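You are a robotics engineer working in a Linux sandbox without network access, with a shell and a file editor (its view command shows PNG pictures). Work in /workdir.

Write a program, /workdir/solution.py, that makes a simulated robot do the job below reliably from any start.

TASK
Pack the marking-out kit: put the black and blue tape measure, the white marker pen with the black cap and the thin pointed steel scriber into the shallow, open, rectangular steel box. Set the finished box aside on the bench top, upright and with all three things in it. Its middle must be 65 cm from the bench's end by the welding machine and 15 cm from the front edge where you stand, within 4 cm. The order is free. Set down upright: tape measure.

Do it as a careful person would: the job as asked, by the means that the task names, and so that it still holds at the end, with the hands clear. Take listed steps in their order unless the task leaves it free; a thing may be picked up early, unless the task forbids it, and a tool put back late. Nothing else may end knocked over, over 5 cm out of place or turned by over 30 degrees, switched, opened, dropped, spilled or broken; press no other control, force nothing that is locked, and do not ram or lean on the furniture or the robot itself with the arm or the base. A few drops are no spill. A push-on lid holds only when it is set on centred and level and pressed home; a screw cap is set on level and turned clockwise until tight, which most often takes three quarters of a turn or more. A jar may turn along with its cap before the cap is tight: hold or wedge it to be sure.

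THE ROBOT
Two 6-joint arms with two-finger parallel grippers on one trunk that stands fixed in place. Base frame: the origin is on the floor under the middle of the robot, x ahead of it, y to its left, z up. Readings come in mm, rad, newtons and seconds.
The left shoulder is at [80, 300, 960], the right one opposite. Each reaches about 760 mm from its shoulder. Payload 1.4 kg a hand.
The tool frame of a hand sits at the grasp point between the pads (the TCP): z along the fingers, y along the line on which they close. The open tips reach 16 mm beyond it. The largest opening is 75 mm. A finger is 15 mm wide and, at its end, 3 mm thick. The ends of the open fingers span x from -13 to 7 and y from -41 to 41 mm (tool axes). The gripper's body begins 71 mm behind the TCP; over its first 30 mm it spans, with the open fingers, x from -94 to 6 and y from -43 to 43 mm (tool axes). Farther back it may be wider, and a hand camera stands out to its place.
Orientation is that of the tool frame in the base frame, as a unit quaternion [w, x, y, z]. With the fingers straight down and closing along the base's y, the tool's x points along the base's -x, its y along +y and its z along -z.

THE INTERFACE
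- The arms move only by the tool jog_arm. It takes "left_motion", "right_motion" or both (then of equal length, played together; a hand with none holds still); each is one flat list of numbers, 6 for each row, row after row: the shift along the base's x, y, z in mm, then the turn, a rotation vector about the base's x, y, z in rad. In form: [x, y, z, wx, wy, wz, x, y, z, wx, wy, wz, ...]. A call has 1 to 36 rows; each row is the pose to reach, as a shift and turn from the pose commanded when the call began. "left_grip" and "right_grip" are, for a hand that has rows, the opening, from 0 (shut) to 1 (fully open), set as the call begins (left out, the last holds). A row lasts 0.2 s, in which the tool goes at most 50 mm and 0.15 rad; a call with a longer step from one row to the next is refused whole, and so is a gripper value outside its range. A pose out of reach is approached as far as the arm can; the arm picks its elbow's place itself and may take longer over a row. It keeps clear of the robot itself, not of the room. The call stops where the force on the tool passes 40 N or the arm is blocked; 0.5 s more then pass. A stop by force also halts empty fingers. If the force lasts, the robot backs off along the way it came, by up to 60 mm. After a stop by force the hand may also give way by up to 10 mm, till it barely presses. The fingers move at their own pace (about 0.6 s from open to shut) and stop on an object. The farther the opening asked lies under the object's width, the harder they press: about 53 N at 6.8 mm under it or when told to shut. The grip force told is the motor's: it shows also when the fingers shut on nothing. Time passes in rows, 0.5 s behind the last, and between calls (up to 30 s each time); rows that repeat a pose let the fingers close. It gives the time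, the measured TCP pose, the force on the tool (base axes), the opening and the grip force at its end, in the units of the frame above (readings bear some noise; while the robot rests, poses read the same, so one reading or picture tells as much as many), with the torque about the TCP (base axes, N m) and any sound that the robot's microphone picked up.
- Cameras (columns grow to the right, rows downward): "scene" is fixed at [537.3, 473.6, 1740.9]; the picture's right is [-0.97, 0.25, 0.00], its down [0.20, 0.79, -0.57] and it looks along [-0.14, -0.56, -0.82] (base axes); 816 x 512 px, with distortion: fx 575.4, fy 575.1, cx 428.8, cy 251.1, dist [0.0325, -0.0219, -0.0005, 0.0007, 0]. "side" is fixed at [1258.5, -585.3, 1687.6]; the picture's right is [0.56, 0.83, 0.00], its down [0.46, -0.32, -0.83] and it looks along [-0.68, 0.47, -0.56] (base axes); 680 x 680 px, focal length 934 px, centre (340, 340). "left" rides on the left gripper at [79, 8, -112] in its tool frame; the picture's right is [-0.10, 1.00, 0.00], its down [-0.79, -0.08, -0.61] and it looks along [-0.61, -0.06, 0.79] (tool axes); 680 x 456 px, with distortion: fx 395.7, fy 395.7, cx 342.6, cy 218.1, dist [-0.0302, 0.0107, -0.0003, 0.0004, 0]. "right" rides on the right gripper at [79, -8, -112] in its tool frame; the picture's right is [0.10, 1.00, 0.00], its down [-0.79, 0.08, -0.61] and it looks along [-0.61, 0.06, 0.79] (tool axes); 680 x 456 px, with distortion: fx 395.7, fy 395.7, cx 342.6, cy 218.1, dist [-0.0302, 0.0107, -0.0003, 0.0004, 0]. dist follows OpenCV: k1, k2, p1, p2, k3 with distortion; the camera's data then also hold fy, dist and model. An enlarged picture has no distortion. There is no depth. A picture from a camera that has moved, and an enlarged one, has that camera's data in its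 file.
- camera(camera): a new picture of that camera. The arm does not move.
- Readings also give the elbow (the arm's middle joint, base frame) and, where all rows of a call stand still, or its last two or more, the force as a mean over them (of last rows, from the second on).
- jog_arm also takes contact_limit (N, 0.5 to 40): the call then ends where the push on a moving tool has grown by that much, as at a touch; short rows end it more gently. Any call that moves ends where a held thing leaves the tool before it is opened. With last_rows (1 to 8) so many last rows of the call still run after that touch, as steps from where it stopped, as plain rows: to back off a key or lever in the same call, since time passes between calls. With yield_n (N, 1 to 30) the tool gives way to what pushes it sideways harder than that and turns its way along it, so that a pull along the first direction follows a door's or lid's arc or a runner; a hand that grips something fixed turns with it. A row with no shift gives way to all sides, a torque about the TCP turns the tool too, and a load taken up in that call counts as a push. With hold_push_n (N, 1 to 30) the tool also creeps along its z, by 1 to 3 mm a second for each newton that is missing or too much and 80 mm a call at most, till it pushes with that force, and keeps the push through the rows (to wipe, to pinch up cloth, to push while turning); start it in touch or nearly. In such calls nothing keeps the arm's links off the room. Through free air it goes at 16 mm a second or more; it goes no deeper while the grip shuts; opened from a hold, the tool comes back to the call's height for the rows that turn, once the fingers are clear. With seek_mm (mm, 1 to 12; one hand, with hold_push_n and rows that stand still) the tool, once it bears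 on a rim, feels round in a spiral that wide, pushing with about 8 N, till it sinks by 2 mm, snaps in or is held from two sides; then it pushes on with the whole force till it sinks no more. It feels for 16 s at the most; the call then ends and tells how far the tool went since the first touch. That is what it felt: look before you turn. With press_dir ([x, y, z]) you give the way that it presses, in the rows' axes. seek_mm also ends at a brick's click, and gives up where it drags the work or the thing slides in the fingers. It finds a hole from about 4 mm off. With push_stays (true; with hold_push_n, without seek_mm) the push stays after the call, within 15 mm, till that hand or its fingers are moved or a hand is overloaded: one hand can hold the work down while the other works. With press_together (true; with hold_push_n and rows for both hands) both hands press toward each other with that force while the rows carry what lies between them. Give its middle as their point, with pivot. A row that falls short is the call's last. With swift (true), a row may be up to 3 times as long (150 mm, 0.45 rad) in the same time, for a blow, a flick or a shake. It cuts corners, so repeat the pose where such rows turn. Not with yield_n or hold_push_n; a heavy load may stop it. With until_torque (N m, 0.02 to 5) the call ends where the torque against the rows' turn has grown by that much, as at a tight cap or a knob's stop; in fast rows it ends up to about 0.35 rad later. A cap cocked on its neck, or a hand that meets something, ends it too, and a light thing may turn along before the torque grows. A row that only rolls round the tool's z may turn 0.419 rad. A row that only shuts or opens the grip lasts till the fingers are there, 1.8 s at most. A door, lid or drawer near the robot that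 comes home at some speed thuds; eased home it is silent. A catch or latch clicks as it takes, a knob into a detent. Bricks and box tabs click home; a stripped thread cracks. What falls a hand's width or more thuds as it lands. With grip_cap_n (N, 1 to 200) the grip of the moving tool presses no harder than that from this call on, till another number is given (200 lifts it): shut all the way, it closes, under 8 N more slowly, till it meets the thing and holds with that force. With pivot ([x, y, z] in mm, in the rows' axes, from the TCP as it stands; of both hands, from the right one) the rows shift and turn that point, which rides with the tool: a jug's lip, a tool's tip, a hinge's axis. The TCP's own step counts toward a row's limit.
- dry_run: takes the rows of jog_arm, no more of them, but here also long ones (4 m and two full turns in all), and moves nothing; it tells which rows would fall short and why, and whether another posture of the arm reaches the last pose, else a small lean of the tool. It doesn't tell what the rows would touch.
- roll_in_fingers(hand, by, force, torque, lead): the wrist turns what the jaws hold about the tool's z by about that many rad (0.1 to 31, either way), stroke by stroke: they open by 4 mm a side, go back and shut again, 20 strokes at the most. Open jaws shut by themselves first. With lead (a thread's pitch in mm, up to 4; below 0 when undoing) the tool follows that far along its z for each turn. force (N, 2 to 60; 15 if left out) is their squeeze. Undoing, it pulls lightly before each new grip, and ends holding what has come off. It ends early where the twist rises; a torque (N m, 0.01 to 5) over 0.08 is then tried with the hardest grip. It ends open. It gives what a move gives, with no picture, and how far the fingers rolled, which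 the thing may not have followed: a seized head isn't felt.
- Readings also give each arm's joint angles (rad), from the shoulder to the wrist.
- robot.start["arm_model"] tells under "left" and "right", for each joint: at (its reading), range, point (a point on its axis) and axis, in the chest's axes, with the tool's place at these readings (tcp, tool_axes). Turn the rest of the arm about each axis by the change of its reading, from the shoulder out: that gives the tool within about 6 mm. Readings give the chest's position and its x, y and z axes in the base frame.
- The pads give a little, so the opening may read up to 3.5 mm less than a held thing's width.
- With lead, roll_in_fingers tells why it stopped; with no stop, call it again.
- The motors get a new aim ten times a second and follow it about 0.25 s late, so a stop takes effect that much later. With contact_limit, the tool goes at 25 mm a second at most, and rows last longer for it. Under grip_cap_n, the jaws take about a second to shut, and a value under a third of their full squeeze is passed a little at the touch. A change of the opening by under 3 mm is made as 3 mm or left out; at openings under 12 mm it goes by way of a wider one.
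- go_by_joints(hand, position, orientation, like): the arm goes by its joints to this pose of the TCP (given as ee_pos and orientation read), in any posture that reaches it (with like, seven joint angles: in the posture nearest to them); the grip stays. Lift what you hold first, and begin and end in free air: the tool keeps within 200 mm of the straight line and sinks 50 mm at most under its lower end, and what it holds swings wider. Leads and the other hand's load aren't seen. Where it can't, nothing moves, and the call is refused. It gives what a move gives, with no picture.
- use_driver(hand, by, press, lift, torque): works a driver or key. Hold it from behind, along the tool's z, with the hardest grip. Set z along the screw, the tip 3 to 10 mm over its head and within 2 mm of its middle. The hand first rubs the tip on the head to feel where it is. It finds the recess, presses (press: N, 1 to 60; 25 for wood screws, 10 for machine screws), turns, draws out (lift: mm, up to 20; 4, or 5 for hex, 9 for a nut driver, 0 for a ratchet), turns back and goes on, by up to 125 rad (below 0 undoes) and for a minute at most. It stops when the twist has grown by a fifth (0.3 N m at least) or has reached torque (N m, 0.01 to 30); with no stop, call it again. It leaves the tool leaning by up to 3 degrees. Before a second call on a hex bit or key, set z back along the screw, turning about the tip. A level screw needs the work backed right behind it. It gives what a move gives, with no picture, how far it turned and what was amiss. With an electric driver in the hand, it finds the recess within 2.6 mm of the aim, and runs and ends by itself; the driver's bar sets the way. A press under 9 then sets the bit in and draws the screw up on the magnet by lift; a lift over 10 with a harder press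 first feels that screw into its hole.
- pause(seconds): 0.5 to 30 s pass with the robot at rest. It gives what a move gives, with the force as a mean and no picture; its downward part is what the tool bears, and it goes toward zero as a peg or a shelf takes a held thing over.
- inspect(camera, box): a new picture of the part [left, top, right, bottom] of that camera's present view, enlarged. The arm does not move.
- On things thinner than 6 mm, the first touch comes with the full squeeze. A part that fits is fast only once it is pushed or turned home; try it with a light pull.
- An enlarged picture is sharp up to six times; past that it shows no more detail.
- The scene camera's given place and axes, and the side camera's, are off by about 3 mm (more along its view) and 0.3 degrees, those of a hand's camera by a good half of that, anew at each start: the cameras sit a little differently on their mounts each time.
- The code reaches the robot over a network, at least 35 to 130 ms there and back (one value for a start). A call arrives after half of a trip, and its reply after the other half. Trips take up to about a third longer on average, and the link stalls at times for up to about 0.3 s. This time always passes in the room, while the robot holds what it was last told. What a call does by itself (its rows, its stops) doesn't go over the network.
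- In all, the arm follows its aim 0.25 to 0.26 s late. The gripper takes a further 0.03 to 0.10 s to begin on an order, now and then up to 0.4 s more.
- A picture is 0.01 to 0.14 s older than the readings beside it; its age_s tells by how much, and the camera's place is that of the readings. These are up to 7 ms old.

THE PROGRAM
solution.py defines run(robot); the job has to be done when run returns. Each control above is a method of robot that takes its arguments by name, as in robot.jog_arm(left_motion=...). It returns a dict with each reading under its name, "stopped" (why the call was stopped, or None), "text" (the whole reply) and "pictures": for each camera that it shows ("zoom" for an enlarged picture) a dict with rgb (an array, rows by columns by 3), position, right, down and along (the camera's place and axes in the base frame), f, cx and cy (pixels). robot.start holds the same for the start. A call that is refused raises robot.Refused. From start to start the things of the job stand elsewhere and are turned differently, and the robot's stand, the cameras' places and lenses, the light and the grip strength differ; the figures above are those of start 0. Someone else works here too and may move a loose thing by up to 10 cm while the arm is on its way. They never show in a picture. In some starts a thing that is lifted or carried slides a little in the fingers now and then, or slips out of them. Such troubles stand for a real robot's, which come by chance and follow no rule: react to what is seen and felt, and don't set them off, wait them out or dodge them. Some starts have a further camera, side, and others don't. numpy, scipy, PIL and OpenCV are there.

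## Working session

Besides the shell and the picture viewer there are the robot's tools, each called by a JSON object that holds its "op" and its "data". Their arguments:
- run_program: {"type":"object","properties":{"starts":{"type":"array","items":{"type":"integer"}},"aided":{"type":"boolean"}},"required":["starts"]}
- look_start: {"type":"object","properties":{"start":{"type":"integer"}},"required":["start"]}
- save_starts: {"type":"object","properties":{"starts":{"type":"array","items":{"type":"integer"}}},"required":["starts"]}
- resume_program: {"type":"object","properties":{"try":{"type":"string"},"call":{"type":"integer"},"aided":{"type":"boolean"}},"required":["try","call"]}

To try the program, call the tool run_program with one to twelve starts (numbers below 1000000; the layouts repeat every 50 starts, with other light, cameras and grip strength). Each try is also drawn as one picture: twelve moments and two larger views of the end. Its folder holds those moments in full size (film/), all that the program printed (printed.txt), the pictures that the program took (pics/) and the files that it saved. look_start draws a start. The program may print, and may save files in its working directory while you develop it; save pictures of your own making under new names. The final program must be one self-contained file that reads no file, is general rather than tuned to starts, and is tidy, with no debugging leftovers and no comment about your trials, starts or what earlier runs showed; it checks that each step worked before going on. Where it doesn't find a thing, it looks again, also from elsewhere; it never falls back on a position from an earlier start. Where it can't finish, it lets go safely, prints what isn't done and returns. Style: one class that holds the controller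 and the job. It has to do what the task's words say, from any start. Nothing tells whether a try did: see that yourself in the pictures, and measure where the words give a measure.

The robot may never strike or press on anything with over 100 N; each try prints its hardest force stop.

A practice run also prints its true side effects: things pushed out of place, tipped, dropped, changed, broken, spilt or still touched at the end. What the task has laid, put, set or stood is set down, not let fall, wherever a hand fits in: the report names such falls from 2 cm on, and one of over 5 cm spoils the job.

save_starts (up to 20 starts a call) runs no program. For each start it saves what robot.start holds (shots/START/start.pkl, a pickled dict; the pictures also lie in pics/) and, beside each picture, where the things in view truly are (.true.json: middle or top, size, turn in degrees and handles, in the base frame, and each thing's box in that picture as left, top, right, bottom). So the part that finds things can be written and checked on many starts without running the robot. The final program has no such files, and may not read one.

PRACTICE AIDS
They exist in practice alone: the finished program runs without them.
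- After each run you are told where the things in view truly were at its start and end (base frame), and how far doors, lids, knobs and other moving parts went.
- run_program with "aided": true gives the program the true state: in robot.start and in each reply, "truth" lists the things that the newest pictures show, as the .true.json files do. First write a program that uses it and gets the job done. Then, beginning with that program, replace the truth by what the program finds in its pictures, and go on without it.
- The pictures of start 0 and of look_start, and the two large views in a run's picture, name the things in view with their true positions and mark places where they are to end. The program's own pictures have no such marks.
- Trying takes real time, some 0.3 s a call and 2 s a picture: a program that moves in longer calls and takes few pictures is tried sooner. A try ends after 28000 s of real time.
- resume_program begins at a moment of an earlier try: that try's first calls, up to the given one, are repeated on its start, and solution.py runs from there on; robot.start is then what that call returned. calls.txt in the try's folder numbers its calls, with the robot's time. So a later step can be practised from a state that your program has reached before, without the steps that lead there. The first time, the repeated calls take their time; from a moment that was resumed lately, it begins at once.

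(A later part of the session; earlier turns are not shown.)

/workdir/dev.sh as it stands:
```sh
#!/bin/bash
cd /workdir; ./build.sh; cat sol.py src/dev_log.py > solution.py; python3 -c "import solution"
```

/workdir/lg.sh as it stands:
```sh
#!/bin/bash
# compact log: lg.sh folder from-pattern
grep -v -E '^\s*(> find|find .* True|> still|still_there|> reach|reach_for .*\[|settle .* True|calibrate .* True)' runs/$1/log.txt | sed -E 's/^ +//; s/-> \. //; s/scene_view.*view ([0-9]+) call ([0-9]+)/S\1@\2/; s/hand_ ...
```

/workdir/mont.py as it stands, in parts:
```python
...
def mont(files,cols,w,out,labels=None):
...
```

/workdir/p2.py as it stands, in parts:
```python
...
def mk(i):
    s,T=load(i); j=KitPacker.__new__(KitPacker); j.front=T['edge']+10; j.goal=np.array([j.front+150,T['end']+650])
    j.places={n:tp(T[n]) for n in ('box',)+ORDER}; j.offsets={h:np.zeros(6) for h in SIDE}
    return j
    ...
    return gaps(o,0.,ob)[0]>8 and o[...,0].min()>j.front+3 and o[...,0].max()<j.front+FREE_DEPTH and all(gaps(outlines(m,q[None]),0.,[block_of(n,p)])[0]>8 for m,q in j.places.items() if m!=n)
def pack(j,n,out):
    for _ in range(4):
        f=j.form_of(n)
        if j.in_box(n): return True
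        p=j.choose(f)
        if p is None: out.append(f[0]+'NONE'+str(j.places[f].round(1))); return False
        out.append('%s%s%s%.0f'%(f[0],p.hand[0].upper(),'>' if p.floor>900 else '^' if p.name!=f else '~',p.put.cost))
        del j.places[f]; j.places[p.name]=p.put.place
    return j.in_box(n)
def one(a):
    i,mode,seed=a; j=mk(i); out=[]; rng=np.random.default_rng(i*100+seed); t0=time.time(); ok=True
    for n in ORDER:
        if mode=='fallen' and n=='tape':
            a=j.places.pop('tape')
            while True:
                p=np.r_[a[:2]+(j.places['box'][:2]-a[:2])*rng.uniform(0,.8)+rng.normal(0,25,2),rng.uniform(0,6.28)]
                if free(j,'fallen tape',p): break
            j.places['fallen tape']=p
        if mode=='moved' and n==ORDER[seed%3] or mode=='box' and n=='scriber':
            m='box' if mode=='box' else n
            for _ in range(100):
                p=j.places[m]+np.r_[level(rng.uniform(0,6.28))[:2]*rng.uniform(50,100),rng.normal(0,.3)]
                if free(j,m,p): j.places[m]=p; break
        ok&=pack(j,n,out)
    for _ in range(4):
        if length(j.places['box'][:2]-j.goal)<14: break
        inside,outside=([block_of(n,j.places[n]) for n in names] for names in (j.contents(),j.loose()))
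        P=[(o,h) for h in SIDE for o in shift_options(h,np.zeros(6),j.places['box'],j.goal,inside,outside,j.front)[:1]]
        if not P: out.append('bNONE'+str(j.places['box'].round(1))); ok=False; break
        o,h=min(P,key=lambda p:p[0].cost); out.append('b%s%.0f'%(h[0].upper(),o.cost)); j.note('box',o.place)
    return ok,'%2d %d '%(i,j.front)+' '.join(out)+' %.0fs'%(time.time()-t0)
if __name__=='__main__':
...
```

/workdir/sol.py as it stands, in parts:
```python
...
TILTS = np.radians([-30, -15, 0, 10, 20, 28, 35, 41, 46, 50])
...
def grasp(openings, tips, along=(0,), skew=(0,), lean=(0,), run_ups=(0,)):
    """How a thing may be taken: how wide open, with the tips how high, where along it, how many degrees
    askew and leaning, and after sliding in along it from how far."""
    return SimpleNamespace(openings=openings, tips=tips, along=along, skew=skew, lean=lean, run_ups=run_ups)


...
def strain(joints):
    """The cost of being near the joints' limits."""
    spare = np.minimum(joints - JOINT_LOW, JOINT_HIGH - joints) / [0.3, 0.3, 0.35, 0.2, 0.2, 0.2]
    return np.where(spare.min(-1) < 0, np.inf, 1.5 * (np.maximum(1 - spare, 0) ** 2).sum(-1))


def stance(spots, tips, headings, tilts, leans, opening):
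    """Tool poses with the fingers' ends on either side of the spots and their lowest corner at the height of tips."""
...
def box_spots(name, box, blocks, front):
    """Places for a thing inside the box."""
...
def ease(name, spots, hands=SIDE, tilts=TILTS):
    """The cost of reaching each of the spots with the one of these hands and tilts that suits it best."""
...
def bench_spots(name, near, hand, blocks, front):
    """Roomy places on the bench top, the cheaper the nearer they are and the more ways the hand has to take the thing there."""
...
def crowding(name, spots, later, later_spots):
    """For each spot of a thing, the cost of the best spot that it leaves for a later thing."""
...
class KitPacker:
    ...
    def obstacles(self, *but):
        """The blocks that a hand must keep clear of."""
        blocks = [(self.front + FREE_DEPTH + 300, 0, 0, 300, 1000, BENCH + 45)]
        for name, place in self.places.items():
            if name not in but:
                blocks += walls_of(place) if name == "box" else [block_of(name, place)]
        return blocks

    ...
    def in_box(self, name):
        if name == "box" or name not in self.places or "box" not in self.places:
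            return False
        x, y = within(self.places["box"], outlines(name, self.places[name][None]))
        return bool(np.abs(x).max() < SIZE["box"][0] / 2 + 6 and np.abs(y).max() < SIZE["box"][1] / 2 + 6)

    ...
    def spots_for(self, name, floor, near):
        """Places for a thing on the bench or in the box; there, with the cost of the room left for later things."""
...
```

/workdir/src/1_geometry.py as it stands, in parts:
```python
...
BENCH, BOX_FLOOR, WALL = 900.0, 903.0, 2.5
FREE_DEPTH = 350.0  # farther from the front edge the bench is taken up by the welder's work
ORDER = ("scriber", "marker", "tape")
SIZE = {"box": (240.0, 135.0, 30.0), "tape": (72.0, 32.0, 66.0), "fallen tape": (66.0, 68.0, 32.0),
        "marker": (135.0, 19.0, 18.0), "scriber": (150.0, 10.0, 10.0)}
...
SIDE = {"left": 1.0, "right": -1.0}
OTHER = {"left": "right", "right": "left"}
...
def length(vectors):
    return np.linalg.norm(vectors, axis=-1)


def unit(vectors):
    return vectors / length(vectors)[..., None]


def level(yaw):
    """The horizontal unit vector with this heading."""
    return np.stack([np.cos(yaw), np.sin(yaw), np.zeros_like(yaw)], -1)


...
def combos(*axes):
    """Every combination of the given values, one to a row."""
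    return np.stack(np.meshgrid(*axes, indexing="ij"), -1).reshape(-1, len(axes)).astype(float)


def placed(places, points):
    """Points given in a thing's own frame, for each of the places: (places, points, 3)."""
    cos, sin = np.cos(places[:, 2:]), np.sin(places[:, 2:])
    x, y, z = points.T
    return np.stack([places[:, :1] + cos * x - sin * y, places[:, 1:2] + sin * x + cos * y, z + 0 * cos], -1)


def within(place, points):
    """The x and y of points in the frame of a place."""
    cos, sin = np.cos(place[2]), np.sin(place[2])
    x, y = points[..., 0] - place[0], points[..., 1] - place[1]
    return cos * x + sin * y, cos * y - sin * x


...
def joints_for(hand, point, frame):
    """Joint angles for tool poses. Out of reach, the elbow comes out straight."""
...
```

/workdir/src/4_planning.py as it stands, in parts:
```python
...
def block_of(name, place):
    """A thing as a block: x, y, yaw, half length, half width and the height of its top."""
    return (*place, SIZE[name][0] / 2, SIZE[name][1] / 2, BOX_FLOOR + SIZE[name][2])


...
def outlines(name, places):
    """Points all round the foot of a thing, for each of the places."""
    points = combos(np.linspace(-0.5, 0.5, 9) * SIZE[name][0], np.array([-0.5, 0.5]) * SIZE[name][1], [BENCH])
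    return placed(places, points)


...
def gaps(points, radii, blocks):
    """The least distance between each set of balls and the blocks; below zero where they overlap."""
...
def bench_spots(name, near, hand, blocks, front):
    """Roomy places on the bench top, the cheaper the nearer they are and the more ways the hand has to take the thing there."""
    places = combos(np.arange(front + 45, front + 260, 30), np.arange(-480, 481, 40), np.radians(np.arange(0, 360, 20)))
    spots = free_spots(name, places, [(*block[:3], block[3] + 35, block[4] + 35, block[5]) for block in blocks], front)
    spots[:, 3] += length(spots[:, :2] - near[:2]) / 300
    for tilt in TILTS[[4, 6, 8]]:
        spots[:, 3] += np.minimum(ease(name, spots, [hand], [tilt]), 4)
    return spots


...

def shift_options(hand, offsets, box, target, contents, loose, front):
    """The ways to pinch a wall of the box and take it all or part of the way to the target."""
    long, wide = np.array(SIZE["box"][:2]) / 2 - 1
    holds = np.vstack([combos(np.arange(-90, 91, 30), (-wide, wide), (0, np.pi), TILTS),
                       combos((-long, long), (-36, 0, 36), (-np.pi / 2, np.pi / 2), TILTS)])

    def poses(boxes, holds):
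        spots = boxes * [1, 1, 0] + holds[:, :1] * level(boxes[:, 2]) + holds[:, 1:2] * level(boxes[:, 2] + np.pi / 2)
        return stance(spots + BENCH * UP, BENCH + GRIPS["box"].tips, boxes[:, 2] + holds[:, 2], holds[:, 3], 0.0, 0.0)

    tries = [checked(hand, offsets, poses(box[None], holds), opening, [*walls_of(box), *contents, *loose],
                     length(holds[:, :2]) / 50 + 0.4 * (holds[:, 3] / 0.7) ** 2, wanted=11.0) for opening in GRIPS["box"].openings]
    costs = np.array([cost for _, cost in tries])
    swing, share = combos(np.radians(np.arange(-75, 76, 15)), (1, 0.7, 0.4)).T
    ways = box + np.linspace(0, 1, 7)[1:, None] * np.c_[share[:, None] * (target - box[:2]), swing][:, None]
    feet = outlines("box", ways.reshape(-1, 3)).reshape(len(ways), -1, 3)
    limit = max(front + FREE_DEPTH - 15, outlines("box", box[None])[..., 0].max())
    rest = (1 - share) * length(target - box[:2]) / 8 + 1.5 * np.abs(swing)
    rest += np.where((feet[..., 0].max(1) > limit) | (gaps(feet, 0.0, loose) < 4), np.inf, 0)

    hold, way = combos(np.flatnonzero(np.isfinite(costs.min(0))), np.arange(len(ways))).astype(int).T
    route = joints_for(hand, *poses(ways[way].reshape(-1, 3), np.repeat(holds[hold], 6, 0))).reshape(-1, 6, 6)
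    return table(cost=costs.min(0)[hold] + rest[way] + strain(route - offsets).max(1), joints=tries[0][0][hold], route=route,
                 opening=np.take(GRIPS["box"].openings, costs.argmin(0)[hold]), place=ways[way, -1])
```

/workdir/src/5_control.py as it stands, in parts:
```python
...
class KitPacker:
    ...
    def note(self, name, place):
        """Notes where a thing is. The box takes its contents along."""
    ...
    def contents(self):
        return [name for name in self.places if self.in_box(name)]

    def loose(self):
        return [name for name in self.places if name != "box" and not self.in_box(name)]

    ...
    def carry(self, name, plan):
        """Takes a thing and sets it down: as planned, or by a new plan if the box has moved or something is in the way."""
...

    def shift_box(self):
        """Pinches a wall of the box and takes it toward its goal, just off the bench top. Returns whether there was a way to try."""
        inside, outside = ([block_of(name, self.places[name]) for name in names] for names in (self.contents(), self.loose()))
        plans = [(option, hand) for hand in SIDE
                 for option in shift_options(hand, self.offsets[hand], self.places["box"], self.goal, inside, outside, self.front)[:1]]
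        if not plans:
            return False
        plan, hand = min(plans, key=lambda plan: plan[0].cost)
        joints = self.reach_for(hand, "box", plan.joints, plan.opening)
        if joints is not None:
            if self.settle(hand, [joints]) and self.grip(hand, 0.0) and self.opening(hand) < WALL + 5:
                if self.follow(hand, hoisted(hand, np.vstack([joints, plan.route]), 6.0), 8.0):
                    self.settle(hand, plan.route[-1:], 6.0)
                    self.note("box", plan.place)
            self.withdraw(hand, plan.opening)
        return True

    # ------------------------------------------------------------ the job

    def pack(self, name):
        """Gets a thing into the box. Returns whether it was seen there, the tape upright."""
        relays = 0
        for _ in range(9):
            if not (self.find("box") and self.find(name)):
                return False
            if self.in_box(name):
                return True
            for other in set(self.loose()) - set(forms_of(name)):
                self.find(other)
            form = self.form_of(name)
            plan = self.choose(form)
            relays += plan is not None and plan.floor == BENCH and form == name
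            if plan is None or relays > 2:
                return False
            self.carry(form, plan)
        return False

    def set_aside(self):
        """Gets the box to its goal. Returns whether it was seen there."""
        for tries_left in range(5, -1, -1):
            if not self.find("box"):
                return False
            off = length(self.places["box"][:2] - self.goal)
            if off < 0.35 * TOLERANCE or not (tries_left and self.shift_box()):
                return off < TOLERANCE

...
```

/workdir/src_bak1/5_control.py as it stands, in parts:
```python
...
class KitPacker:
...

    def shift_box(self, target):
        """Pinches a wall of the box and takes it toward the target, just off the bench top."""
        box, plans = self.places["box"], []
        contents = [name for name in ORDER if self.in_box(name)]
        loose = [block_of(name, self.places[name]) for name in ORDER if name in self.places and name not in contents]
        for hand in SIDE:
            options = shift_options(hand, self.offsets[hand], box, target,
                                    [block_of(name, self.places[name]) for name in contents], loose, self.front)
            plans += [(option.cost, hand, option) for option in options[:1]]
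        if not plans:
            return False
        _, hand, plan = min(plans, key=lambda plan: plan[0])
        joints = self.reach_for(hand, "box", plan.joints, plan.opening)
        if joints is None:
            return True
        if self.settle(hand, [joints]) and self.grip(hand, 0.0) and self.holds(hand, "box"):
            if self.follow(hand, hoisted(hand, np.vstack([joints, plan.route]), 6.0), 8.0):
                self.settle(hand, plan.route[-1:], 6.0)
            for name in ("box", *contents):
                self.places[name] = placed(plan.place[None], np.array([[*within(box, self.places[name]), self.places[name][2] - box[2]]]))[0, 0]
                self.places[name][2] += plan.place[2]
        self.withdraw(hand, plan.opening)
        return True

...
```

```bash
cd /workdir; cat > ed.py <<'EOF'
def sub(path, old, new):
    path={'g':'src/1_geometry.py','v':'src/2_vision.py','b':'src/3_bench.py','p':'src/4_planning.py','c':'src/5_control.py','d':'src/dev_log.py'}.get(path,path)
    s=open(path).read()
    assert s.count(old)==1, (path, old, s.count(old))
    open(path,'w').write(s.replace(old,new))
EOF
python3 - <<'EOF'
from ed import sub
sub('p','''    """Points all round the foot of a thing, for each of the places."""
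    points = combos(np.linspace(-0.5, 0.5, 9) * SIZE[name][0], np.array([-0.5, 0.5]) * SIZE[name][1], [BENCH])
    return placed(places, points)''','''    """Points all over the foot of a thing, out to its outline, for each of the places."""
    return placed(places, combos(*(np.linspace(-size / 2, size / 2, int(size / 22) + 2) for size in SIZE[name][:2]), [BENCH]))''')
sub('p','np.arange(front + 45, front + 260, 30)','np.arange(front + 25, front + 260, 25)')
sub('p','''def shift_options(''','''def away_from(block, box, front):
    """A point near by to take the box to, so that there is room round the block."""
    targets = box + combos(np.arange(-120, 121, 40), np.arange(-120, 121, 40), [0])
    feet = outlines("box", targets)
    worth = np.minimum(gaps(feet, 0.0, [block]), 80) - length(targets - box) / 10
    worth[(feet[..., 0].min(1) < front - 25) | (feet[..., 0].max(1) > front + FREE_DEPTH - 15)] = -np.inf
    return targets[worth.argmax(), :2]


def shift_options(''')
sub('c','''    def shift_box(self):
        """Pinches a wall of the box and takes it toward its goal,''','''    def shift_box(self, target):
        """Pinches a wall of the box and takes it toward the target,''')
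sub('c','self.places["box"], self.goal, inside, outside','self.places["box"], target, inside, outside')
sub('c','tries_left and self.shift_box()','tries_left and self.shift_box(self.goal)')
sub('c','''            if plan is None or relays > 2:
                return False
            self.carry(form, plan)
''','''            if plan is not None and relays < 3:
                self.carry(form, plan)
            elif not self.make_room(form):
                return False
''')
sub('c','''    # ------------------------------------------------------------ the job
''','''    def make_room(self, name):
        """Shifts the box away from a thing that lies close beside it. Returns whether there was a way to try."""
        box, block = self.places["box"], block_of(name, self.places[name])
        close = name in self.loose() and gaps(outlines("box", box[None]), 0.0, [block])[0] < 50
        return close and self.shift_box(away_from(block, box, self.front))

    # ------------------------------------------------------------ the job
''')
sub('p2.py','''        if p is None: out.append''','''        if p is None and 'room' not in out and f in j.loose() and gaps(outlines("box", j.places['box'][None]), 0.0, [block_of(f,j.places[f])])[0] < 50:
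            out.append('room')
            if shift(j,away_from(block_of(f,j.places[f]),j.places['box'],j.front),out): continue
        if p is None: out.append''')
s=open('p2.py').read()
a=s.index("        inside,outside=("); b=s.index("    return ok,'%2d")
s=s[:a]+"        if not shift(j,j.goal,out): ok=False; break\n"+s[b:]
s=s.replace("def pack(","""def shift(j,target,out):
    inside,outside=([block_of(n,j.places[n]) for n in names] for names in (j.contents(),j.loose()))
    P=[(o,h) for h in SIDE for o in shift_options(h,np.zeros(6),j.places['box'],target,inside,outside,j.front)[:1]]
    if not P: out.append('bNONE'+str(j.places['box'].round(1))); return False
    o,h=min(P,key=lambda p:p[0].cost); out.append('b%s%.0f'%(h[0].upper(),o.cost)); j.note('box',o.place); return True
def pack(""").replace("for _ in range(4):\n        f=","for _ in range(5):\n        f=")
open('p2.py','w').write(s)
EOF
./dev.sh; export OMP_NUM_THREADS=1; for m in "fallen 1" "moved 3" "box 1" "none 1"; do echo $m; python3 p2.py $m; done
```

```text
fallen 1
41 50 relays 23
XX  2 460 sL>2 mL>3 room bL2 fNONE[ 631.2 -144.7    2.4] bNONE[612.   60.   -3.1] 3s
XX  3 360 sL>0 mL>4 room bR1 fNONE[ 582.7 -164.2    5. ] bR20 bR12 bNONE[ 472.2 -122.2    1.6] 3s
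XX  6 460 sL>1 mL>3 fNONE[ 645.8 -181.6    5.5] bR7 bNONE[599.2 -62.2   3.1] 3s
XX 14 360 sL>1 mL>2 fR^7 tR~2 tR~2 tR~2 tR~2 bR3 4s
XX 16 460 sL>2 mL>3 fNONE[ 635.  -240.5    5.1] bR17 bR11 bNONE[ 598.8 -134.1   -2.8] 2s
XX 17 460 sL>1 mL>6 room bL2 fNONE[ 607.6 -186.3    1.8] bR24 bNONE[560.8 -38.    0.9] 3s
XX 20 510 sL>3 mL>4 fR~16 fR~15 fR~15 fR~15 fR~15 bR5 4s
XX 25 510 sL>2 mL>6 fR~16 fR~15 fR~15 fR~15 fR~15 bL18 bR10 bNONE[628.  -92.    3.1] 3s
XX 35 360 sL>0 mL>2 fNONE[ 576.7 -196.7    5.1] bL22 bNONE[496.2 -44.   -1.3] 3s
moved 3
144 150 relays 5
XX 11 460 sL>1 mNONE[729.8  97.3   1.3] tR>1 bR2 2s
XX 14 360 sL>1 mL>2 tR~2 tR~2 tR~2 tR~2 tR~2 bR8 bR6 bNONE[ 506.9 -218.1    2.4] 4s
XX 14 360 sL>1 mL>2 tR~2 tR~2 tR~2 tR~2 tR~2 bR1 4s
XX 25 510 sL>2 mNONE[ 7.925e+02  1.940e+01 -4.000e-01] tR>3 bR3 2s
XX 32 460 sL>1 mNONE[748.1  96.3   1.4] tR>1 bR2 2s
XX 39 460 sNONE[696.1 153.7   1.5] mL>3 tR>1 bR2 4s
box 1
49 50 relays 4
XX 25 510 sL>3 mL>11 tR~4 tR~2 tR~2 tR~2 tR~2 bR7 3s
none 1
49 50 relays 2
XX 14 360 sL>1 mL>2 tR~2 tR~2 tR~2 tR~2 tR~2 bR8 bR6 bNONE[ 506.9 -218.1    2.4] 4s
```

```bash
cd /workdir; cat > t2.py <<'EOF'
from p2 import *
j=mk(14); print(j.front,{k:v.round(2) for k,v in j.places.items()})
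out=[]
for n in ORDER[:2]:
    pack(j,n,out); print(n,np.round(within(j.places['box'],j.places[n])),np.degrees(j.places[n][2]-j.places['box'][2]).round(), len(j.spots_for('tape',903.,None)))
S=j.spots_for('tape',903.,None); print(S.round(1)[:10], ease('tape',S).round(1))
j=mk(20); print(j.front)
for h in SIDE:
  for t in (-41,-35,-30):
    P=combos(np.arange(500,600,5),np.arange(-500,500,20),np.radians(np.arange(0,360,5)))
    q=joints_for(h,*stance(np.c_[P[:,:2],933+0*P[:,0]],919,P[:,2],np.radians(t),0.,75))
    ok=np.isfinite(strain(q)); k=np.argmax(np.where(ok,P[:,0],0)); print(h,t,P[k].round(1),q[k].round(2))
EOF
python3 t2.py
```

```text
360.0 {'box': array([493.  , -73.  ,   2.09]), 'scriber': array([474.  , 232.  ,  -1.05]), 'marker': array([532.  , 116.  ,  -2.91]), 'tape': array([ 473.  , -339.  ,   -2.11])}
scriber [ 15. -10.] 202.0 230
marker [-30.  20.] 15.0 10
[[505.1 -14.    2.1   3.1]
 [505.1 -14.    5.2   3.1]
 [497.6  -1.    2.1   1.4]
 [497.6  -1.    5.2   1.4]
 [489.   -6.    2.4   1.1]
 [489.   -6.    5.5   1.1]
 [490.1  12.    2.1   2.5]
 [490.1  12.    5.2   2.5]
 [481.5   7.    2.1   2.5]
 [481.5   7.    5.2   2.5]] [inf 0.5 inf 0.3 inf 0.3 inf 0.3 inf 0.3]
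510.0
left -41 [595.   40.    3.7] [-0.69  1.08  0.66  1.11  0.66  2.03]
left -35 [595.   60.    1.7] [-0.2   1.08  0.59  1.22 -0.56 -2.02]
left -30 [595.  100.    1.8] [-0.15  0.99  0.73  1.2  -0.48 -2.04]
right -41 [ 595.  -500.     1.7] [-0.1   1.    0.8   1.11 -0.68 -1.93]
right -35 [ 595.  -500.     1.7] [-0.12  1.05  0.64  1.24 -0.58 -1.93]
right -30 [ 595.  -500.     1.8] [-0.15  0.99  0.73  1.2  -0.48 -2.04]
```

```bash
cd /workdir; python3 - <<'EOF'
from ed import sub
sub('p','''    spots[:, 3] += length(spots[:, :2] - near[:2]) / 300
''','''    outward = unit(spots[:, :2] - shoulder_of(hand)[:2])
    spots[:, 3] += length(spots[:, :2] - near[:2]) / 300 + length(level(spots[:, 2])[:, :2] - outward)
''')
sub('p','''def crowding(name, spots, later, later_spots):
    """For each spot of a thing, the cost of the best spot that it leaves for a later thing."""
    if not len(later_spots):
        return 0.0
    feet, cost = outlines(later, later_spots[:, :3]), later_spots[:, 3] + ease(later, later_spots)
''','''def crowding(name, spots, later, later_spots, hand):
    """For each spot of a thing, the cost of the best spot that it leaves for a later thing, which this hand is nearer to."""
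    if not len(later_spots):
        return 0.0
    feet = outlines(later, later_spots[:, :3])
    cost = later_spots[:, 3] + np.minimum(ease(later, later_spots, hand), ease(later, later_spots, OTHER[hand]) + 3)
''')
sub('p','''def ease(name, spots, hands=SIDE, tilts=TILTS):
    """The cost of reaching each of the spots with the one of these hands and tilts that suits it best."""''','''def ease(name, spots, hand, tilts=TILTS):
    """The cost of reaching each of the spots with the one of these tilts that suits it best."""''')
sub('p','''    cost = np.min([strain(joints_for(hand, *poses)) for hand in hands], 0) + 0.6 * (tilt / 0.7) ** 2
    return cost.reshape(len(spots), -1).min(1)''','''    cost = strain(joints_for(hand, *poses)) + 0.6 * (tilt / 0.7) ** 2
    return cost.reshape(len(spots), len(tilts)).min(1)''')
sub('p','ease(name, spots, [hand], [tilt])','ease(name, spots, hand, [tilt])')
sub('p','''(0, 15, 30), (0, 4)),''','''(0, 15, 30, 45), (0, 4)),''')
sub('p','''grasp((26, 42), 0.0''','''grasp((26, 42, 60), 0.0''')
sub('p','''grasp((34, 52, 64), 1.0, (-55, -45, -30, -10, 10, 30, 45, 55), (0, 15, 28, 40), (0, 12))''','''grasp((34, 52, 64, 75), 1.0, (-55, -45, -30, -10, 10, 30, 45, 55), (0, 15, 28, 38, 46), (0, 12))''')
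sub('g','''def shoulder_of(hand):''','''def nearer_hand(place):
    return "left" if place[1] > 0 else "right"


def shoulder_of(hand):''')
sub('c','''            nearer = "left" if near[1] > 0 else "right"
''','''            nearer = nearer_hand(near)
''')
sub('c','''        if floor == BENCH:
            hand = "left" if (near if name == "fallen tape" else box)[1] > 0 else "right"
            return bench_spots(name, near, hand, [*blocks, block_of("box", box)], self.front)
        spots = box_spots(name, box, blocks, self.front)
        for later in ORDER[ORDER.index(name) + 1:]:
            if len(spots) and not self.in_box(later):
                spots[:, 3] += crowding(name, spots, later, box_spots(later, box, self.obstacles(name, later), self.front))
        return spots
''','''        spots = box_spots(name, box, blocks, self.front)
        if floor == BENCH:
            packer = min(SIDE, key=lambda hand: np.min(spots[:, 3] + ease(name, spots, hand), initial=99))
            hand = nearer_hand(near) if name == "fallen tape" else packer
            return bench_spots(name, near, hand, [*blocks, block_of("box", box)], self.front)
        for later in ORDER[ORDER.index(name) + 1:]:
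            if len(spots) and not self.in_box(later):
                later_spots = box_spots(later, box, self.obstacles(name, later), self.front)
                spots[:, 3] += crowding(name, spots, later, later_spots, nearer_hand(self.places.get(later, box)))
        return spots
''')
EOF
./dev.sh; export OMP_NUM_THREADS=1; for m in "fallen 1" "moved 3" "box 1" "none 1"; do echo $m; python3 p2.py $m; done
```

```text
fallen 1
42 50 relays 22
XX  2 460 sL>2 mL>3 room bL2 fNONE[ 631.2 -144.7    2.4] bNONE[612.   60.   -3.1] 3s
XX  3 360 sL>1 mL>3 room bR1 fNONE[ 582.7 -164.2    5. ] bR19 bR12 bNONE[ 472.2 -122.2    1.6] 3s
XX  6 460 sL>1 mL>3 fNONE[ 645.8 -181.6    5.5] bR7 bNONE[599.2 -62.2   3.1] 4s
XX 16 460 sL>2 mL>5 fNONE[ 635.  -240.5    5.1] bR17 bR11 bNONE[ 598.8 -134.1   -2.8] 3s
XX 17 460 sL>1 mL>8 room bR2 fNONE[ 607.6 -186.3    1.8] bR24 bNONE[560.8 -38.    0.9] 3s
XX 20 510 sL>3 mL>4 fR~17 fR~17 fR~17 fR~17 fR~17 bR4 4s
XX 25 510 sL>2 mL>9 fR~17 fR~17 fR~17 fR~17 fR~17 bR6 4s
XX 35 360 sL>1 mL>2 fNONE[ 576.7 -196.7    5.1] bR22 bNONE[496.2 -44.   -1.3] 3s
moved 3
146 150 relays 0
XX 11 460 sL>1 mNONE[729.8  97.3   1.3] tR>1 bR2 2s
XX 25 510 sL>2 mNONE[ 7.925e+02  1.940e+01 -4.000e-01] tR>3 bR3 2s
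XX 32 460 sL>2 mNONE[748.1  96.3   1.4] tR>1 bR3 3s
XX 39 460 sNONE[696.1 153.7   1.5] mL>3 tR>1 bR2 4s
box 1
50 50 relays 1
none 1
50 50 relays 0
```

{"op": "run_program", "data": {"starts": [3,7,104,108,109,110,111,114], "aided": true}}

```text
start 3: the program ran to its end; ended at 301 s after 141 calls; force stops 0; side effects: none; picture: runs/013_start3/film.png
truly, at the start (base frame, mm): tape measure middle [593.0, -185.0, 933.0], turned -145.0 degrees; steel tray top [445.0, -64.0, 903.0], turned 90.0 degrees; scriber middle [493.0, 182.0, 905.0], turned -146.0 degrees; steel tray middle [445.0, -64.0, 915.0], turned 90.0 degrees; marker pen middle [616.0, 114.0, 909.0], turned -97.0 degrees; front strip on the welding bench top [500.0, -120.0, 900.0], turned -90.0 degrees
truly, at the end (base frame, mm): tape measure middle [495.0, -284.0, 937.0], turned 179.0 degrees; steel tray top [513.0, -206.0, 903.0], turned 90.0 degrees; scriber middle [530.0, -202.0, 908.0], turned 105.0 degrees; steel tray middle [513.0, -206.0, 915.0], turned 90.0 degrees; marker pen middle [487.0, -191.0, 913.0], turned -83.0 degrees; front strip on the welding bench top [500.0, -120.0, 900.0], turned -90.0 degrees
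The kit is packed and set aside.

start 7: the program ran to its end; ended at 1275 s after 584 calls; force stops 0; side effects: tape measure tipped; tape measure was dropped, not set down; tape measure was let fall 6 cm into its place; picture: runs/013_start7/film.png
truly, at the start (base frame, mm): tape measure middle [551.0, -149.0, 933.0], turned -56.0 degrees; steel tray top [551.0, -6.0, 903.0], turned 180.0 degrees; scriber middle [520.0, 363.0, 905.0], turned 8.0 degrees; steel tray middle [551.0, -6.0, 915.0], turned 180.0 degrees; marker pen middle [720.0, 187.0, 909.0], turned -161.0 degrees; front strip on the welding bench top [600.0, -20.0, 900.0], turned -90.0 degrees
truly, at the end (base frame, mm): tape measure middle [531.0, -74.0, 929.0], turned -2.0 degrees; steel tray top [608.0, -108.0, 903.0], turned 177.0 degrees; scriber middle [619.0, -99.0, 908.0], turned -19.0 degrees; steel tray middle [608.0, -108.0, 915.0], turned 177.0 degrees; marker pen middle [600.0, -130.0, 912.0], turned -20.0 degrees; front strip on the welding bench top [600.0, -20.0, 900.0], turned -90.0 degrees
Not done: the tape measure isn't upright in the box.

start 104: the program ran to its end; ended at 842 s after 365 calls; force stops 0; side effects: none; picture: runs/013_start104/film.png
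truly, at the start (base frame, mm): tape measure middle [531.0, -299.0, 933.0], turned 38.0 degrees; steel tray top [517.0, -108.0, 903.0], turned -170.0 degrees; scriber middle [532.0, 266.0, 905.0], turned 69.0 degrees; steel tray middle [517.0, -108.0, 915.0], turned -170.0 degrees; marker pen middle [612.0, 118.0, 909.0], turned 155.0 degrees; front strip on the welding bench top [500.0, -120.0, 900.0], turned -90.0 degrees
truly, at the end (base frame, mm): tape measure middle [515.0, -188.0, 937.0], turned 33.0 degrees; steel tray top [509.0, -203.0, 903.0], turned 168.0 degrees; scriber middle [562.0, -154.0, 908.0], turned -12.0 degrees; steel tray middle [509.0, -203.0, 915.0], turned 168.0 degrees; marker pen middle [437.0, -190.0, 914.0], turned 108.0 degrees; front strip on the welding bench top [500.0, -120.0, 900.0], turned -90.0 degrees
Not done: the scriber isn't in the box.

start 108: the program ran to its end; ended at 404 s after 188 calls; force stops 0; side effects: none; picture: runs/013_start108/film.png
truly, at the start (base frame, mm): tape measure middle [447.0, -248.0, 933.0], turned -48.0 degrees; steel tray top [458.0, -36.0, 903.0], turned 93.0 degrees; scriber middle [488.0, 222.0, 905.0], turned 99.0 degrees; steel tray middle [458.0, -36.0, 915.0], turned 93.0 degrees; marker pen middle [604.0, 32.0, 909.0], turned -90.0 degrees; front strip on the welding bench top [500.0, -120.0, 900.0], turned -90.0 degrees
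truly, at the end (base frame, mm): tape measure middle [502.0, -287.0, 937.0], turned -27.0 degrees; steel tray top [514.0, -211.0, 903.0], turned 94.0 degrees; scriber middle [535.0, -201.0, 908.0], turned 109.0 degrees; steel tray middle [514.0, -211.0, 915.0], turned 94.0 degrees; marker pen middle [498.0, -190.0, 913.0], turned -72.0 degrees; front strip on the welding bench top [500.0, -120.0, 900.0], turned -90.0 degrees
The kit is packed and set aside.

start 109: the program ran to its end; ended at 404 s after 195 calls; force stops 0; side effects: none; picture: runs/013_start109/film.png
truly, at the start (base frame, mm): tape measure middle [529.0, -265.0, 933.0], turned 67.0 degrees; steel tray top [450.0, -20.0, 903.0], turned -90.0 degrees; scriber middle [465.0, 222.0, 905.0], turned -88.0 degrees; steel tray middle [450.0, -20.0, 915.0], turned -90.0 degrees; marker pen middle [620.0, 18.0, 909.0], turned 13.0 degrees; front strip on the welding bench top [500.0, -120.0, 900.0], turned -90.0 degrees
truly, at the end (base frame, mm): tape measure middle [524.0, -270.0, 937.0], turned 15.0 degrees; steel tray top [516.0, -198.0, 903.0], turned -89.0 degrees; scriber middle [486.0, -187.0, 908.0], turned -96.0 degrees; steel tray middle [516.0, -198.0, 915.0], turned -89.0 degrees; marker pen middle [538.0, -174.0, 913.0], turned 76.0 degrees; front strip on the welding bench top [500.0, -120.0, 900.0], turned -90.0 degrees
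The kit is packed and set aside.

start 110: the program ran to its end; ended at 344 s after 162 calls; force stops 0; side effects: none; picture: runs/013_start110/film.png
truly, at the start (base frame, mm): tape measure middle [585.0, -254.0, 933.0], turned 43.0 degrees; steel tray top [418.0, 32.0, 903.0], turned 89.0 degrees; scriber middle [503.0, 236.0, 905.0], turned -180.0 degrees; steel tray middle [418.0, 32.0, 915.0], turned 89.0 degrees; marker pen middle [573.0, 34.0, 909.0], turned 136.0 degrees; front strip on the welding bench top [500.0, -120.0, 900.0], turned -90.0 degrees
truly, at the end (base frame, mm): tape measure middle [510.0, -276.0, 937.0], turned -17.0 degrees; steel tray top [510.0, -202.0, 903.0], turned 88.0 degrees; scriber middle [536.0, -187.0, 908.0], turned 102.0 degrees; steel tray middle [510.0, -202.0, 915.0], turned 88.0 degrees; marker pen middle [507.0, -168.0, 912.0], turned 102.0 degrees; front strip on the welding bench top [500.0, -120.0, 900.0], turned -90.0 degrees
The kit is packed and set aside.

start 111: the program ran to its end; ended at 595 s after 299 calls; force stops 0; side effects: none; picture: runs/013_start111/film.png
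truly, at the start (base frame, mm): tape measure middle [605.0, -276.0, 933.0], turned 29.0 degrees; steel tray top [527.0, -60.0, 903.0], turned 103.0 degrees; scriber middle [522.0, 225.0, 905.0], turned -50.0 degrees; steel tray middle [527.0, -60.0, 915.0], turned 103.0 degrees; marker pen middle [689.0, 132.0, 909.0], turned 94.0 degrees; front strip on the welding bench top [600.0, -120.0, 900.0], turned -90.0 degrees
truly, at the end (base frame, mm): tape measure middle [591.0, -280.0, 937.0], turned -29.0 degrees; steel tray top [611.0, -207.0, 903.0], turned 59.0 degrees; scriber middle [618.0, -184.0, 908.0], turned -100.0 degrees; steel tray middle [611.0, -207.0, 915.0], turned 59.0 degrees; marker pen middle [652.0, -194.0, 912.0], turned 82.0 degrees; front strip on the welding bench top [600.0, -120.0, 900.0], turned -90.0 degrees
The kit is packed and set aside.

start 114: the program ran to its end; ended at 307 s after 145 calls; force stops 0; side effects: none; picture: runs/013_start114/film.png
truly, at the start (base frame, mm): tape measure middle [473.0, -339.0, 933.0], turned -121.0 degrees; steel tray top [493.0, -73.0, 903.0], turned 120.0 degrees; scriber middle [474.0, 232.0, 905.0], turned -60.0 degrees; steel tray middle [493.0, -73.0, 915.0], turned 120.0 degrees; marker pen middle [532.0, 116.0, 909.0], turned -167.0 degrees; front strip on the welding bench top [500.0, -170.0, 900.0], turned -90.0 degrees
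truly, at the end (base frame, mm): tape measure middle [529.0, -313.0, 937.0], turned -164.0 degrees; steel tray top [506.0, -242.0, 903.0], turned 122.0 degrees; scriber middle [508.0, -212.0, 908.0], turned -43.0 degrees; steel tray middle [506.0, -242.0, 915.0], turned 122.0 degrees; marker pen middle [461.0, -226.0, 913.0], turned 130.0 degrees; front strip on the welding bench top [500.0, -170.0, 900.0], turned -90.0 degrees
The kit is packed and set aside.
```

```bash
cd /workdir; ./lg.sh 013_start7 '> pack tape' 900 | head -24
```

```text
> pack tape call 124|S52@126|c box r130 0.83 0.83 0.73 [558.5, -5.6, 3.1] err [7.0, 0.0, -0.0] z915|S53@127|c tape r130 0.92 0.86 0.83 rival 0.54 [556.6, -147.5, 2.2] err [6.0, 1.0, 1.0] z933
plan tape 903.00 [556.6, -147.5, 2.2] cost 2.8 right pick 1.1 tilt 35 ahead 0 open 75 put [498.4, -25.3, 8.9]
> carry tape . call 127|Hr54@129|refined tape 0.89 [6.22, 0.74, -5.84]|grip right 75.00 -> True F [-2.8, -2.9, -2.6] open 74.5 call 130|grip right 0.00 -> True F [-3.3, -0.8, 0.5] open 31.9 call 138
STOP 140 stopped in row 8 (right hand): the held thing left the tool; the commanded pose is now the measured one|set_down -> False 
> let_go right call 140|grip right 20.00 -> True F [-1.8, -1.0, -1.7] open 19.9 call 141|let_go right -> None |carry tape -> None |S55@144|c box r130 0.82 0.82 0.75 [558.1, -5.0, 3.1] err [7.0, 0.0, -0.0] z915|Hr56@146|c tape r70 0.63 0.62 0.60 rival 0.50 [468.0, -95.0, 2.1] err [-27.0, 32.0, -25.0] z916|S57@148|c tape r130 0.97f 0.81f 0.80f rival 0.66 [500.6, -126.1, 1.0] err [6.0, 1.0, -88.0] z916
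plan tape 900.00 [500.6, -126.1, 1.0] cost 17.3 right pick 3.8 tilt -40 ahead 0 open 75 put [517.0, -240.0, 0.3]
> carry fallen tape . call 148|calibrate right -> False [1.6, 1.6, -3.2, -0.0, -1.5, 5.9]|Hr58@150|refined fallen tape 0.55 [3.08, 2.88, 3.44]|S59@151|refined fallen tape 0.94 [0.43, -0.26, 0.0]|grip right 75.00 -> True F [-0.3, -1.3, 1.8] open 74.8 call 152|grip right 0.00 -> True F [-3.1, -0.9, -1.2] open 68.8 call 160|touch [1.5, -1.1, 19.4] F [-2.4, 0.5, 4.1]|set_down -> False |S60@174|c box r130 0.81 0.80 0.77 [558.7, -4.4, -0.0] err [8.0, 1.0, -0.0] z915
plan tape 903.00 [500.6, -126.1, 1.0] cost 9.6 right pick 3.8 tilt -40 ahead 0 open 75 put [498.5, -33.9, 3.1]|calibrate right -> False [1.6, 1.6, -3.2, -0.0, -1.5, 5.9]|Hr61@176|refined box 0.71 [-9.6, 7.8, 0.8]|settle right -> False miss [-0.6, 1.7, 10.6]|touch [0.3, 2.3, 24.0] F [-2.8, -0.3, 3.4]|set_down -> False |S62@186|c box r130 0.85 0.84 0.78 [559.3, 4.6, -0.0] err [7.0, 4.0, -0.0] z915
plan tape 903.00 [500.6, -126.1, 1.0] cost 9.6 right pick 3.8 tilt -40 ahead 0 open 75 put [498.1, -22.8, 3.1]|calibrate right -> False [1.6, 1.6, -3.2, -0.0, -1.5, 5.9]|Hr63@188|refined box 0.74 [-9.5, 2.8, 1.2]|settle right -> False miss [0.5, 2.7, 12.6]|touch [1.1, 3.5, 26.2] F [-1.5, -0.4, 4.8]|set_down -> False |S64@198|c box r130 0.85 0.84 0.78 [559.3, 4.6, -0.0] err [7.0, 4.0, -0.0] z915
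plan tape 900.00 [500.6, -126.1, 1.0] cost 17.3 right pick 3.8 tilt -40 ahead 0 open 75 put [517.0, -240.0, 0.3]|settle right -> False miss [1.0, -1.1, 15.1]|touch [1.8, -1.0, 28.1] F [-0.7, -0.1, 4.1]|set_down -> False |S65@209|c box r130 0.85 0.84 0.78 [559.3, 4.6, -0.0] err [7.0, 4.0, -0.0] z915
plan tape 900.00 [500.6, -126.1, 1.0] cost 17.3 right pick 3.8 tilt -40 ahead 0 open 75 put [517.0, -240.0, 0.3]
> let_go right call 209|touch [-22.1, 96.8, -12.1] F [-1.0, -1.3, 2.2]|touch [-18.9, 99.8, -12.5] F [-1.8, -0.6, 3.2]|grip right 75.20 -> True F [-0.9, -0.7, 1.8] open 75.0 call 212|let_go right -> None |carry fallen tape -> None |S66@215|c box r130 0.86 0.84 0.78 [559.4, 4.7, -0.0] err [7.0, 4.0, -0.0] z915|S67@216|c tape r130 0.94f 0.88f 0.85f rival 0.61 [501.7, -122.2, 0.8] err [7.0, 1.0, 82.0] z916
plan tape 900.00 [501.7, -122.2, 0.8] cost 17.3 right pick 3.8 tilt -40 ahead 0 open 75 put [517.0, -240.0, 0.3]
> carry fallen tape . call 216|calibrate right -> False [1.6, 1.6, -3.2, -0.0, -1.5, 5.9]|Hr68@218|refined fallen tape 0.56 [2.23, 3.33, -3.44]|S69@219|refined fallen tape 0.95 [0.0, 0.0, 1.72]|grip right 75.00 -> True F [0.3, 0.6, 2.8] open 75.0 call 220|grip right 0.00 -> True F [-1.5, -1.3, 1.0] open 68.2 call 228|settle right -> False miss [1.5, -0.4, 8.4]|touch [2.4, -0.1, 21.5] F [-1.6, 0.3, 4.1]|set_down -> False |S70@241|c box r130 0.86 0.84 0.78 [559.4, 4.7, 3.1] err [7.0, 4.0, -0.0] z915
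plan tape 903.00 [501.7, -122.2, 0.8] cost 9.6 right pick 3.8 tilt -40 ahead 0 open 75 put [498.2, -22.8, 3.1]|calibrate right -> False [1.6, 1.6, -3.2, -0.0, -1.5, 5.9]|Hr71@243|refined box 0.76 [-8.2, 3.9, 0.4]|settle right -> False miss [1.1, 0.7, 9.7]|touch [3.6, 3.4, 23.6] F [3.2, 0.2, 4.2]|set_down -> False |S72@253|c box r130 0.85 0.83 0.77 [559.4, 4.1, -0.0] err [7.0, 3.0, -0.0] z915
plan tape 903.00 [501.7, -122.2, 0.8] cost 9.6 right pick 3.8 tilt -40 ahead 0 open 75 put [498.4, -23.7, 3.1]|calibrate right -> False [1.6, 1.6, -3.2, -0.0, -1.5, 5.9]|Hr73@255|refined box 0.76 [-8.1, 5.0, 0.4]|settle right -> False miss [-1.1, 2.0, 9.3]|touch [-0.2, 1.8, 22.3] F [-1.0, -0.6, 3.9]|set_down -> False |S74@265|c box r130 0.85 0.84 0.77 [559.5, 4.6, -0.0] err [7.0, 4.0, -0.0] z915
plan tape 900.00 [501.7, -122.2, 0.8] cost 17.3 right pick 3.8 tilt -40 ahead 0 open 75 put [517.0, -240.0, 0.3]
STOP 271 stopped in row 4 (right hand): the force on the tool changed by as much as was asked; the commanded pose now lies on the row's line, as far along as the tool got|settle right -> False miss [-0.2, -0.6, 8.6]|touch [1.6, -1.2, 21.3] F [3.7, 2.2, 3.6]|set_down -> False |S75@275|c box r130 0.86 0.86 0.77 [559.4, 4.7, 3.1] err [7.0, 4.0, -0.0] z915
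plan tape 900.00 [501.7, -122.2, 0.8] cost 17.3 right pick 3.8 tilt -40 ahead 0 open 75 put [517.0, -240.0, 0.3]
> let_go right call 275|touch [-22.1, 101.1, -12.3] F [-0.7, 0.8, 1.8]|touch [-17.4, 104.6, -13.5] F [-0.5, -0.4, 4.5]|grip right 77.80 -> True F [0.1, 0.1, 2.3] open 75.0 call 278|let_go right -> None |carry fallen tape -> None |S76@281|c box r130 0.87 0.84 0.77 [559.3, 4.7, 3.1] err [7.0, 4.0, -0.0] z915|S77@282|c tape r130 0.92f 0.83f 0.69f rival 0.64 [502.4, -123.4, 0.8] err [6.0, 3.0, 88.0] z916
plan tape 900.00 [502.4, -123.4, 0.8] cost 17.3 right pick 3.8 tilt -40 ahead 0 open 75 put [517.0, -240.0, 0.3]
> carry fallen tape . call 282|calibrate right -> False [1.6, 1.6, -3.2, -0.0, -1.5, 5.9]|Hr78@284|refined fallen tape 0.56 [2.25, 2.06, -3.44]|S79@285|refined fallen tape 0.93 [-0.09, -1.43, 3.44]|grip right 75.00 -> True F [-0.1, -0.4, 1.2] open 75.0 call 286|grip right 0.00 -> True F [-3.6, -0.4, 0.2] open 67.6 call 296|settle right -> False miss [0.6, -0.3, 7.5]|touch [1.2, -0.3, 20.9] F [-0.4, 1.3, 3.8]|set_down -> False |S80@309|c box r130 0.86 0.86 0.78 [559.4, 4.6, -0.0] err [7.0, 4.0, -0.0] z915
plan tape 903.00 [502.4, -123.4, 0.8] cost 9.6 right pick 3.8 tilt -40 ahead 0 open 75 put [498.2, -22.9, 3.1]|calibrate right -> False [1.6, 1.6, -3.2, -0.0, -1.5, 5.9]|Hr81@311|refined box 0.75 [-7.4, 6.8, 4.0]|settle right -> False miss [-0.3, 0.6, 11.8]|touch [1.8, 4.1, 25.1] F [0.1, -0.8, 4.8]|set_down -> False |S82@320|c box r130 0.85 0.82 0.78 [559.4, 4.6, -0.0] err [7.0, 4.0, -0.0] z915
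plan tape 903.00 [502.4, -123.4, 0.8] cost 9.6 right pick 3.8 tilt -40 ahead 0 open 75 put [498.2, -22.9, 3.1]|calibrate right -> False [1.6, 1.6, -3.2, -0.0, -1.5, 5.9]|Hr83@322|refined box 0.75 [-9.5, 4.5, 1.6]|settle right -> False miss [-0.4, 2.3, 10.8]|touch [0.9, 3.4, 24.1] F [-0.2, -1.6, 4.7]|set_down -> False |S84@332|c box r130 0.89 0.85 0.77 [559.4, 10.5, -0.1] err [7.0, 3.0, -0.0] z915
```

View /workdir/runs/013_start7/film.png

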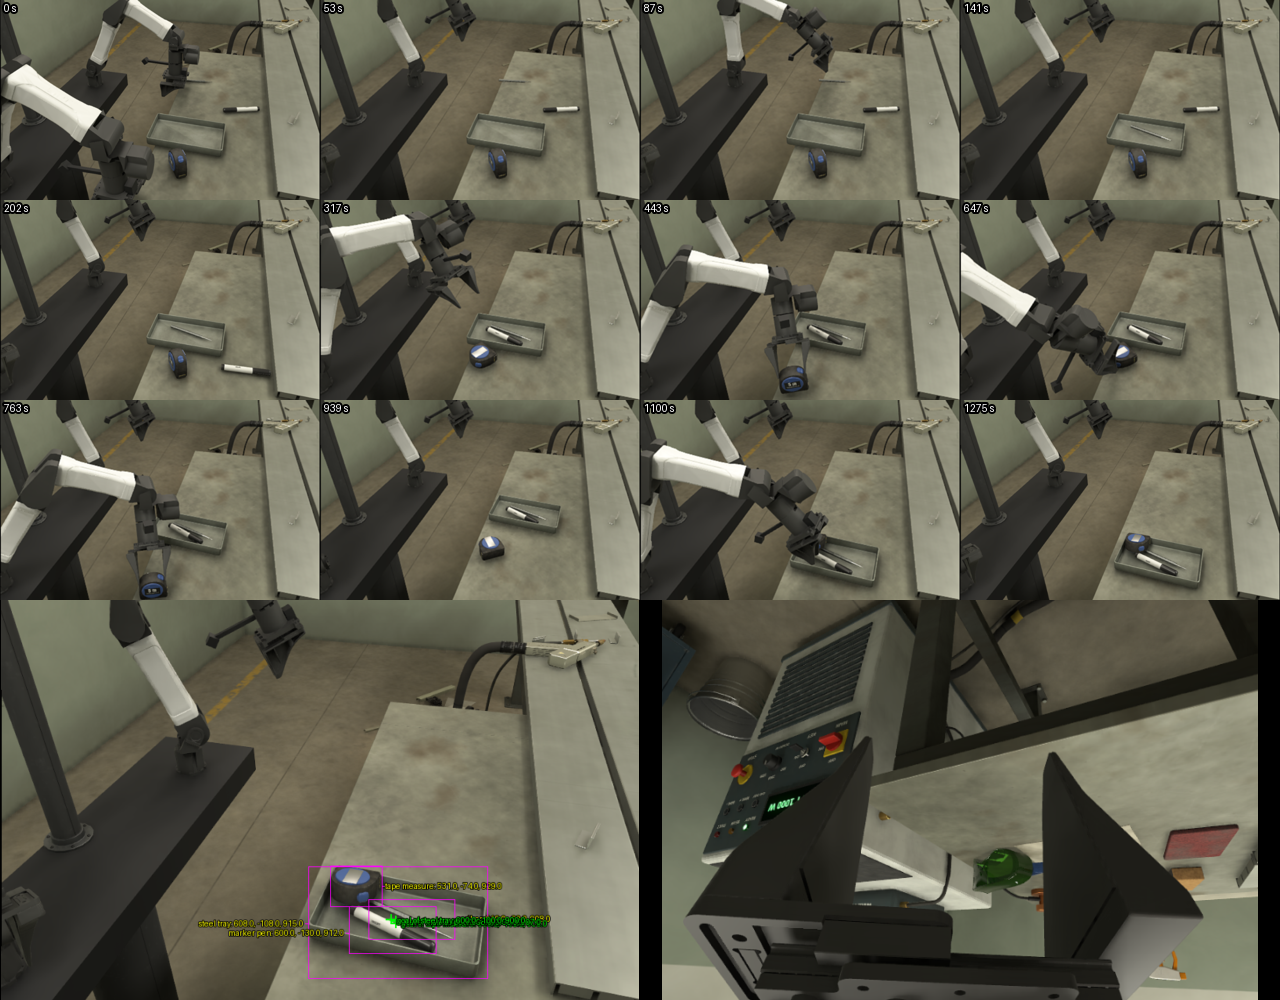

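```bash
cd /workdir; ls runs/013_start7/film; cat mont.py; python3 - <<'EOF'
import cv2,glob
from mont import mont
F=sorted(glob.glob('runs/013_start7/film/*'))
ims=[cv2.imread(F[k]) for k in (5,6,7,8)]
ims=[i[220:512,200:620] for i in ims]
mont(ims,2,640,'v/a.png',['a','b','c','d'])
EOF
python3 vw.py 2 640 013_start7:58,59,61,60 && cp v/a.png v/b.png; python3 - <<'EOF'
import cv2,glob
from mont import mont
F=sorted(glob.glob('runs/013_start7/film/*'))
ims=[cv2.imread(F[k]) for k in (5,6,7,8)]
ims=[i[220:512,200:620] for i in ims]
mont(ims,2,640,'v/a.png',['a','b','c','d'])
EOF
```

```text
00_0s.png
01_53s.png
02_87s.png
03_141s.png
04_202s.png
05_317s.png
06_443s.png
07_647s.png
08_763s.png
09_939s.png
10_1100s.png
11_1275s.png
import sys,cv2,numpy as np
def mont(files,cols,w,out,labels=None):
    ims=[]
    for k,f in enumerate(files):
        im=cv2.imread(f) if isinstance(f,str) else f
        h=int(round(im.shape[0]*w/im.shape[1]))
        im=cv2.resize(im,(w,h),interpolation=cv2.INTER_AREA if w<im.shape[1] else cv2.INTER_CUBIC)
        lab=labels[k] if labels else (f if isinstance(f,str) else '')
        cv2.putText(im,str(lab),(4,16),0,0.5,(0,255,255),1)
        ims.append(im)
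    H=max(i.shape[0] for i in ims)
    ims=[np.pad(i,((0,H-i.shape[0]),(0,0),(0,0))) for i in ims]
    while len(ims)%cols: ims.append(np.zeros_like(ims[0]))
    cv2.imwrite(out,np.vstack([np.hstack(ims[i:i+cols]) for i in range(0,len(ims),cols)]))
if __name__=='__main__':
    mont(sys.argv[4:],int(sys.argv[2]),int(sys.argv[3]),sys.argv[1])
```

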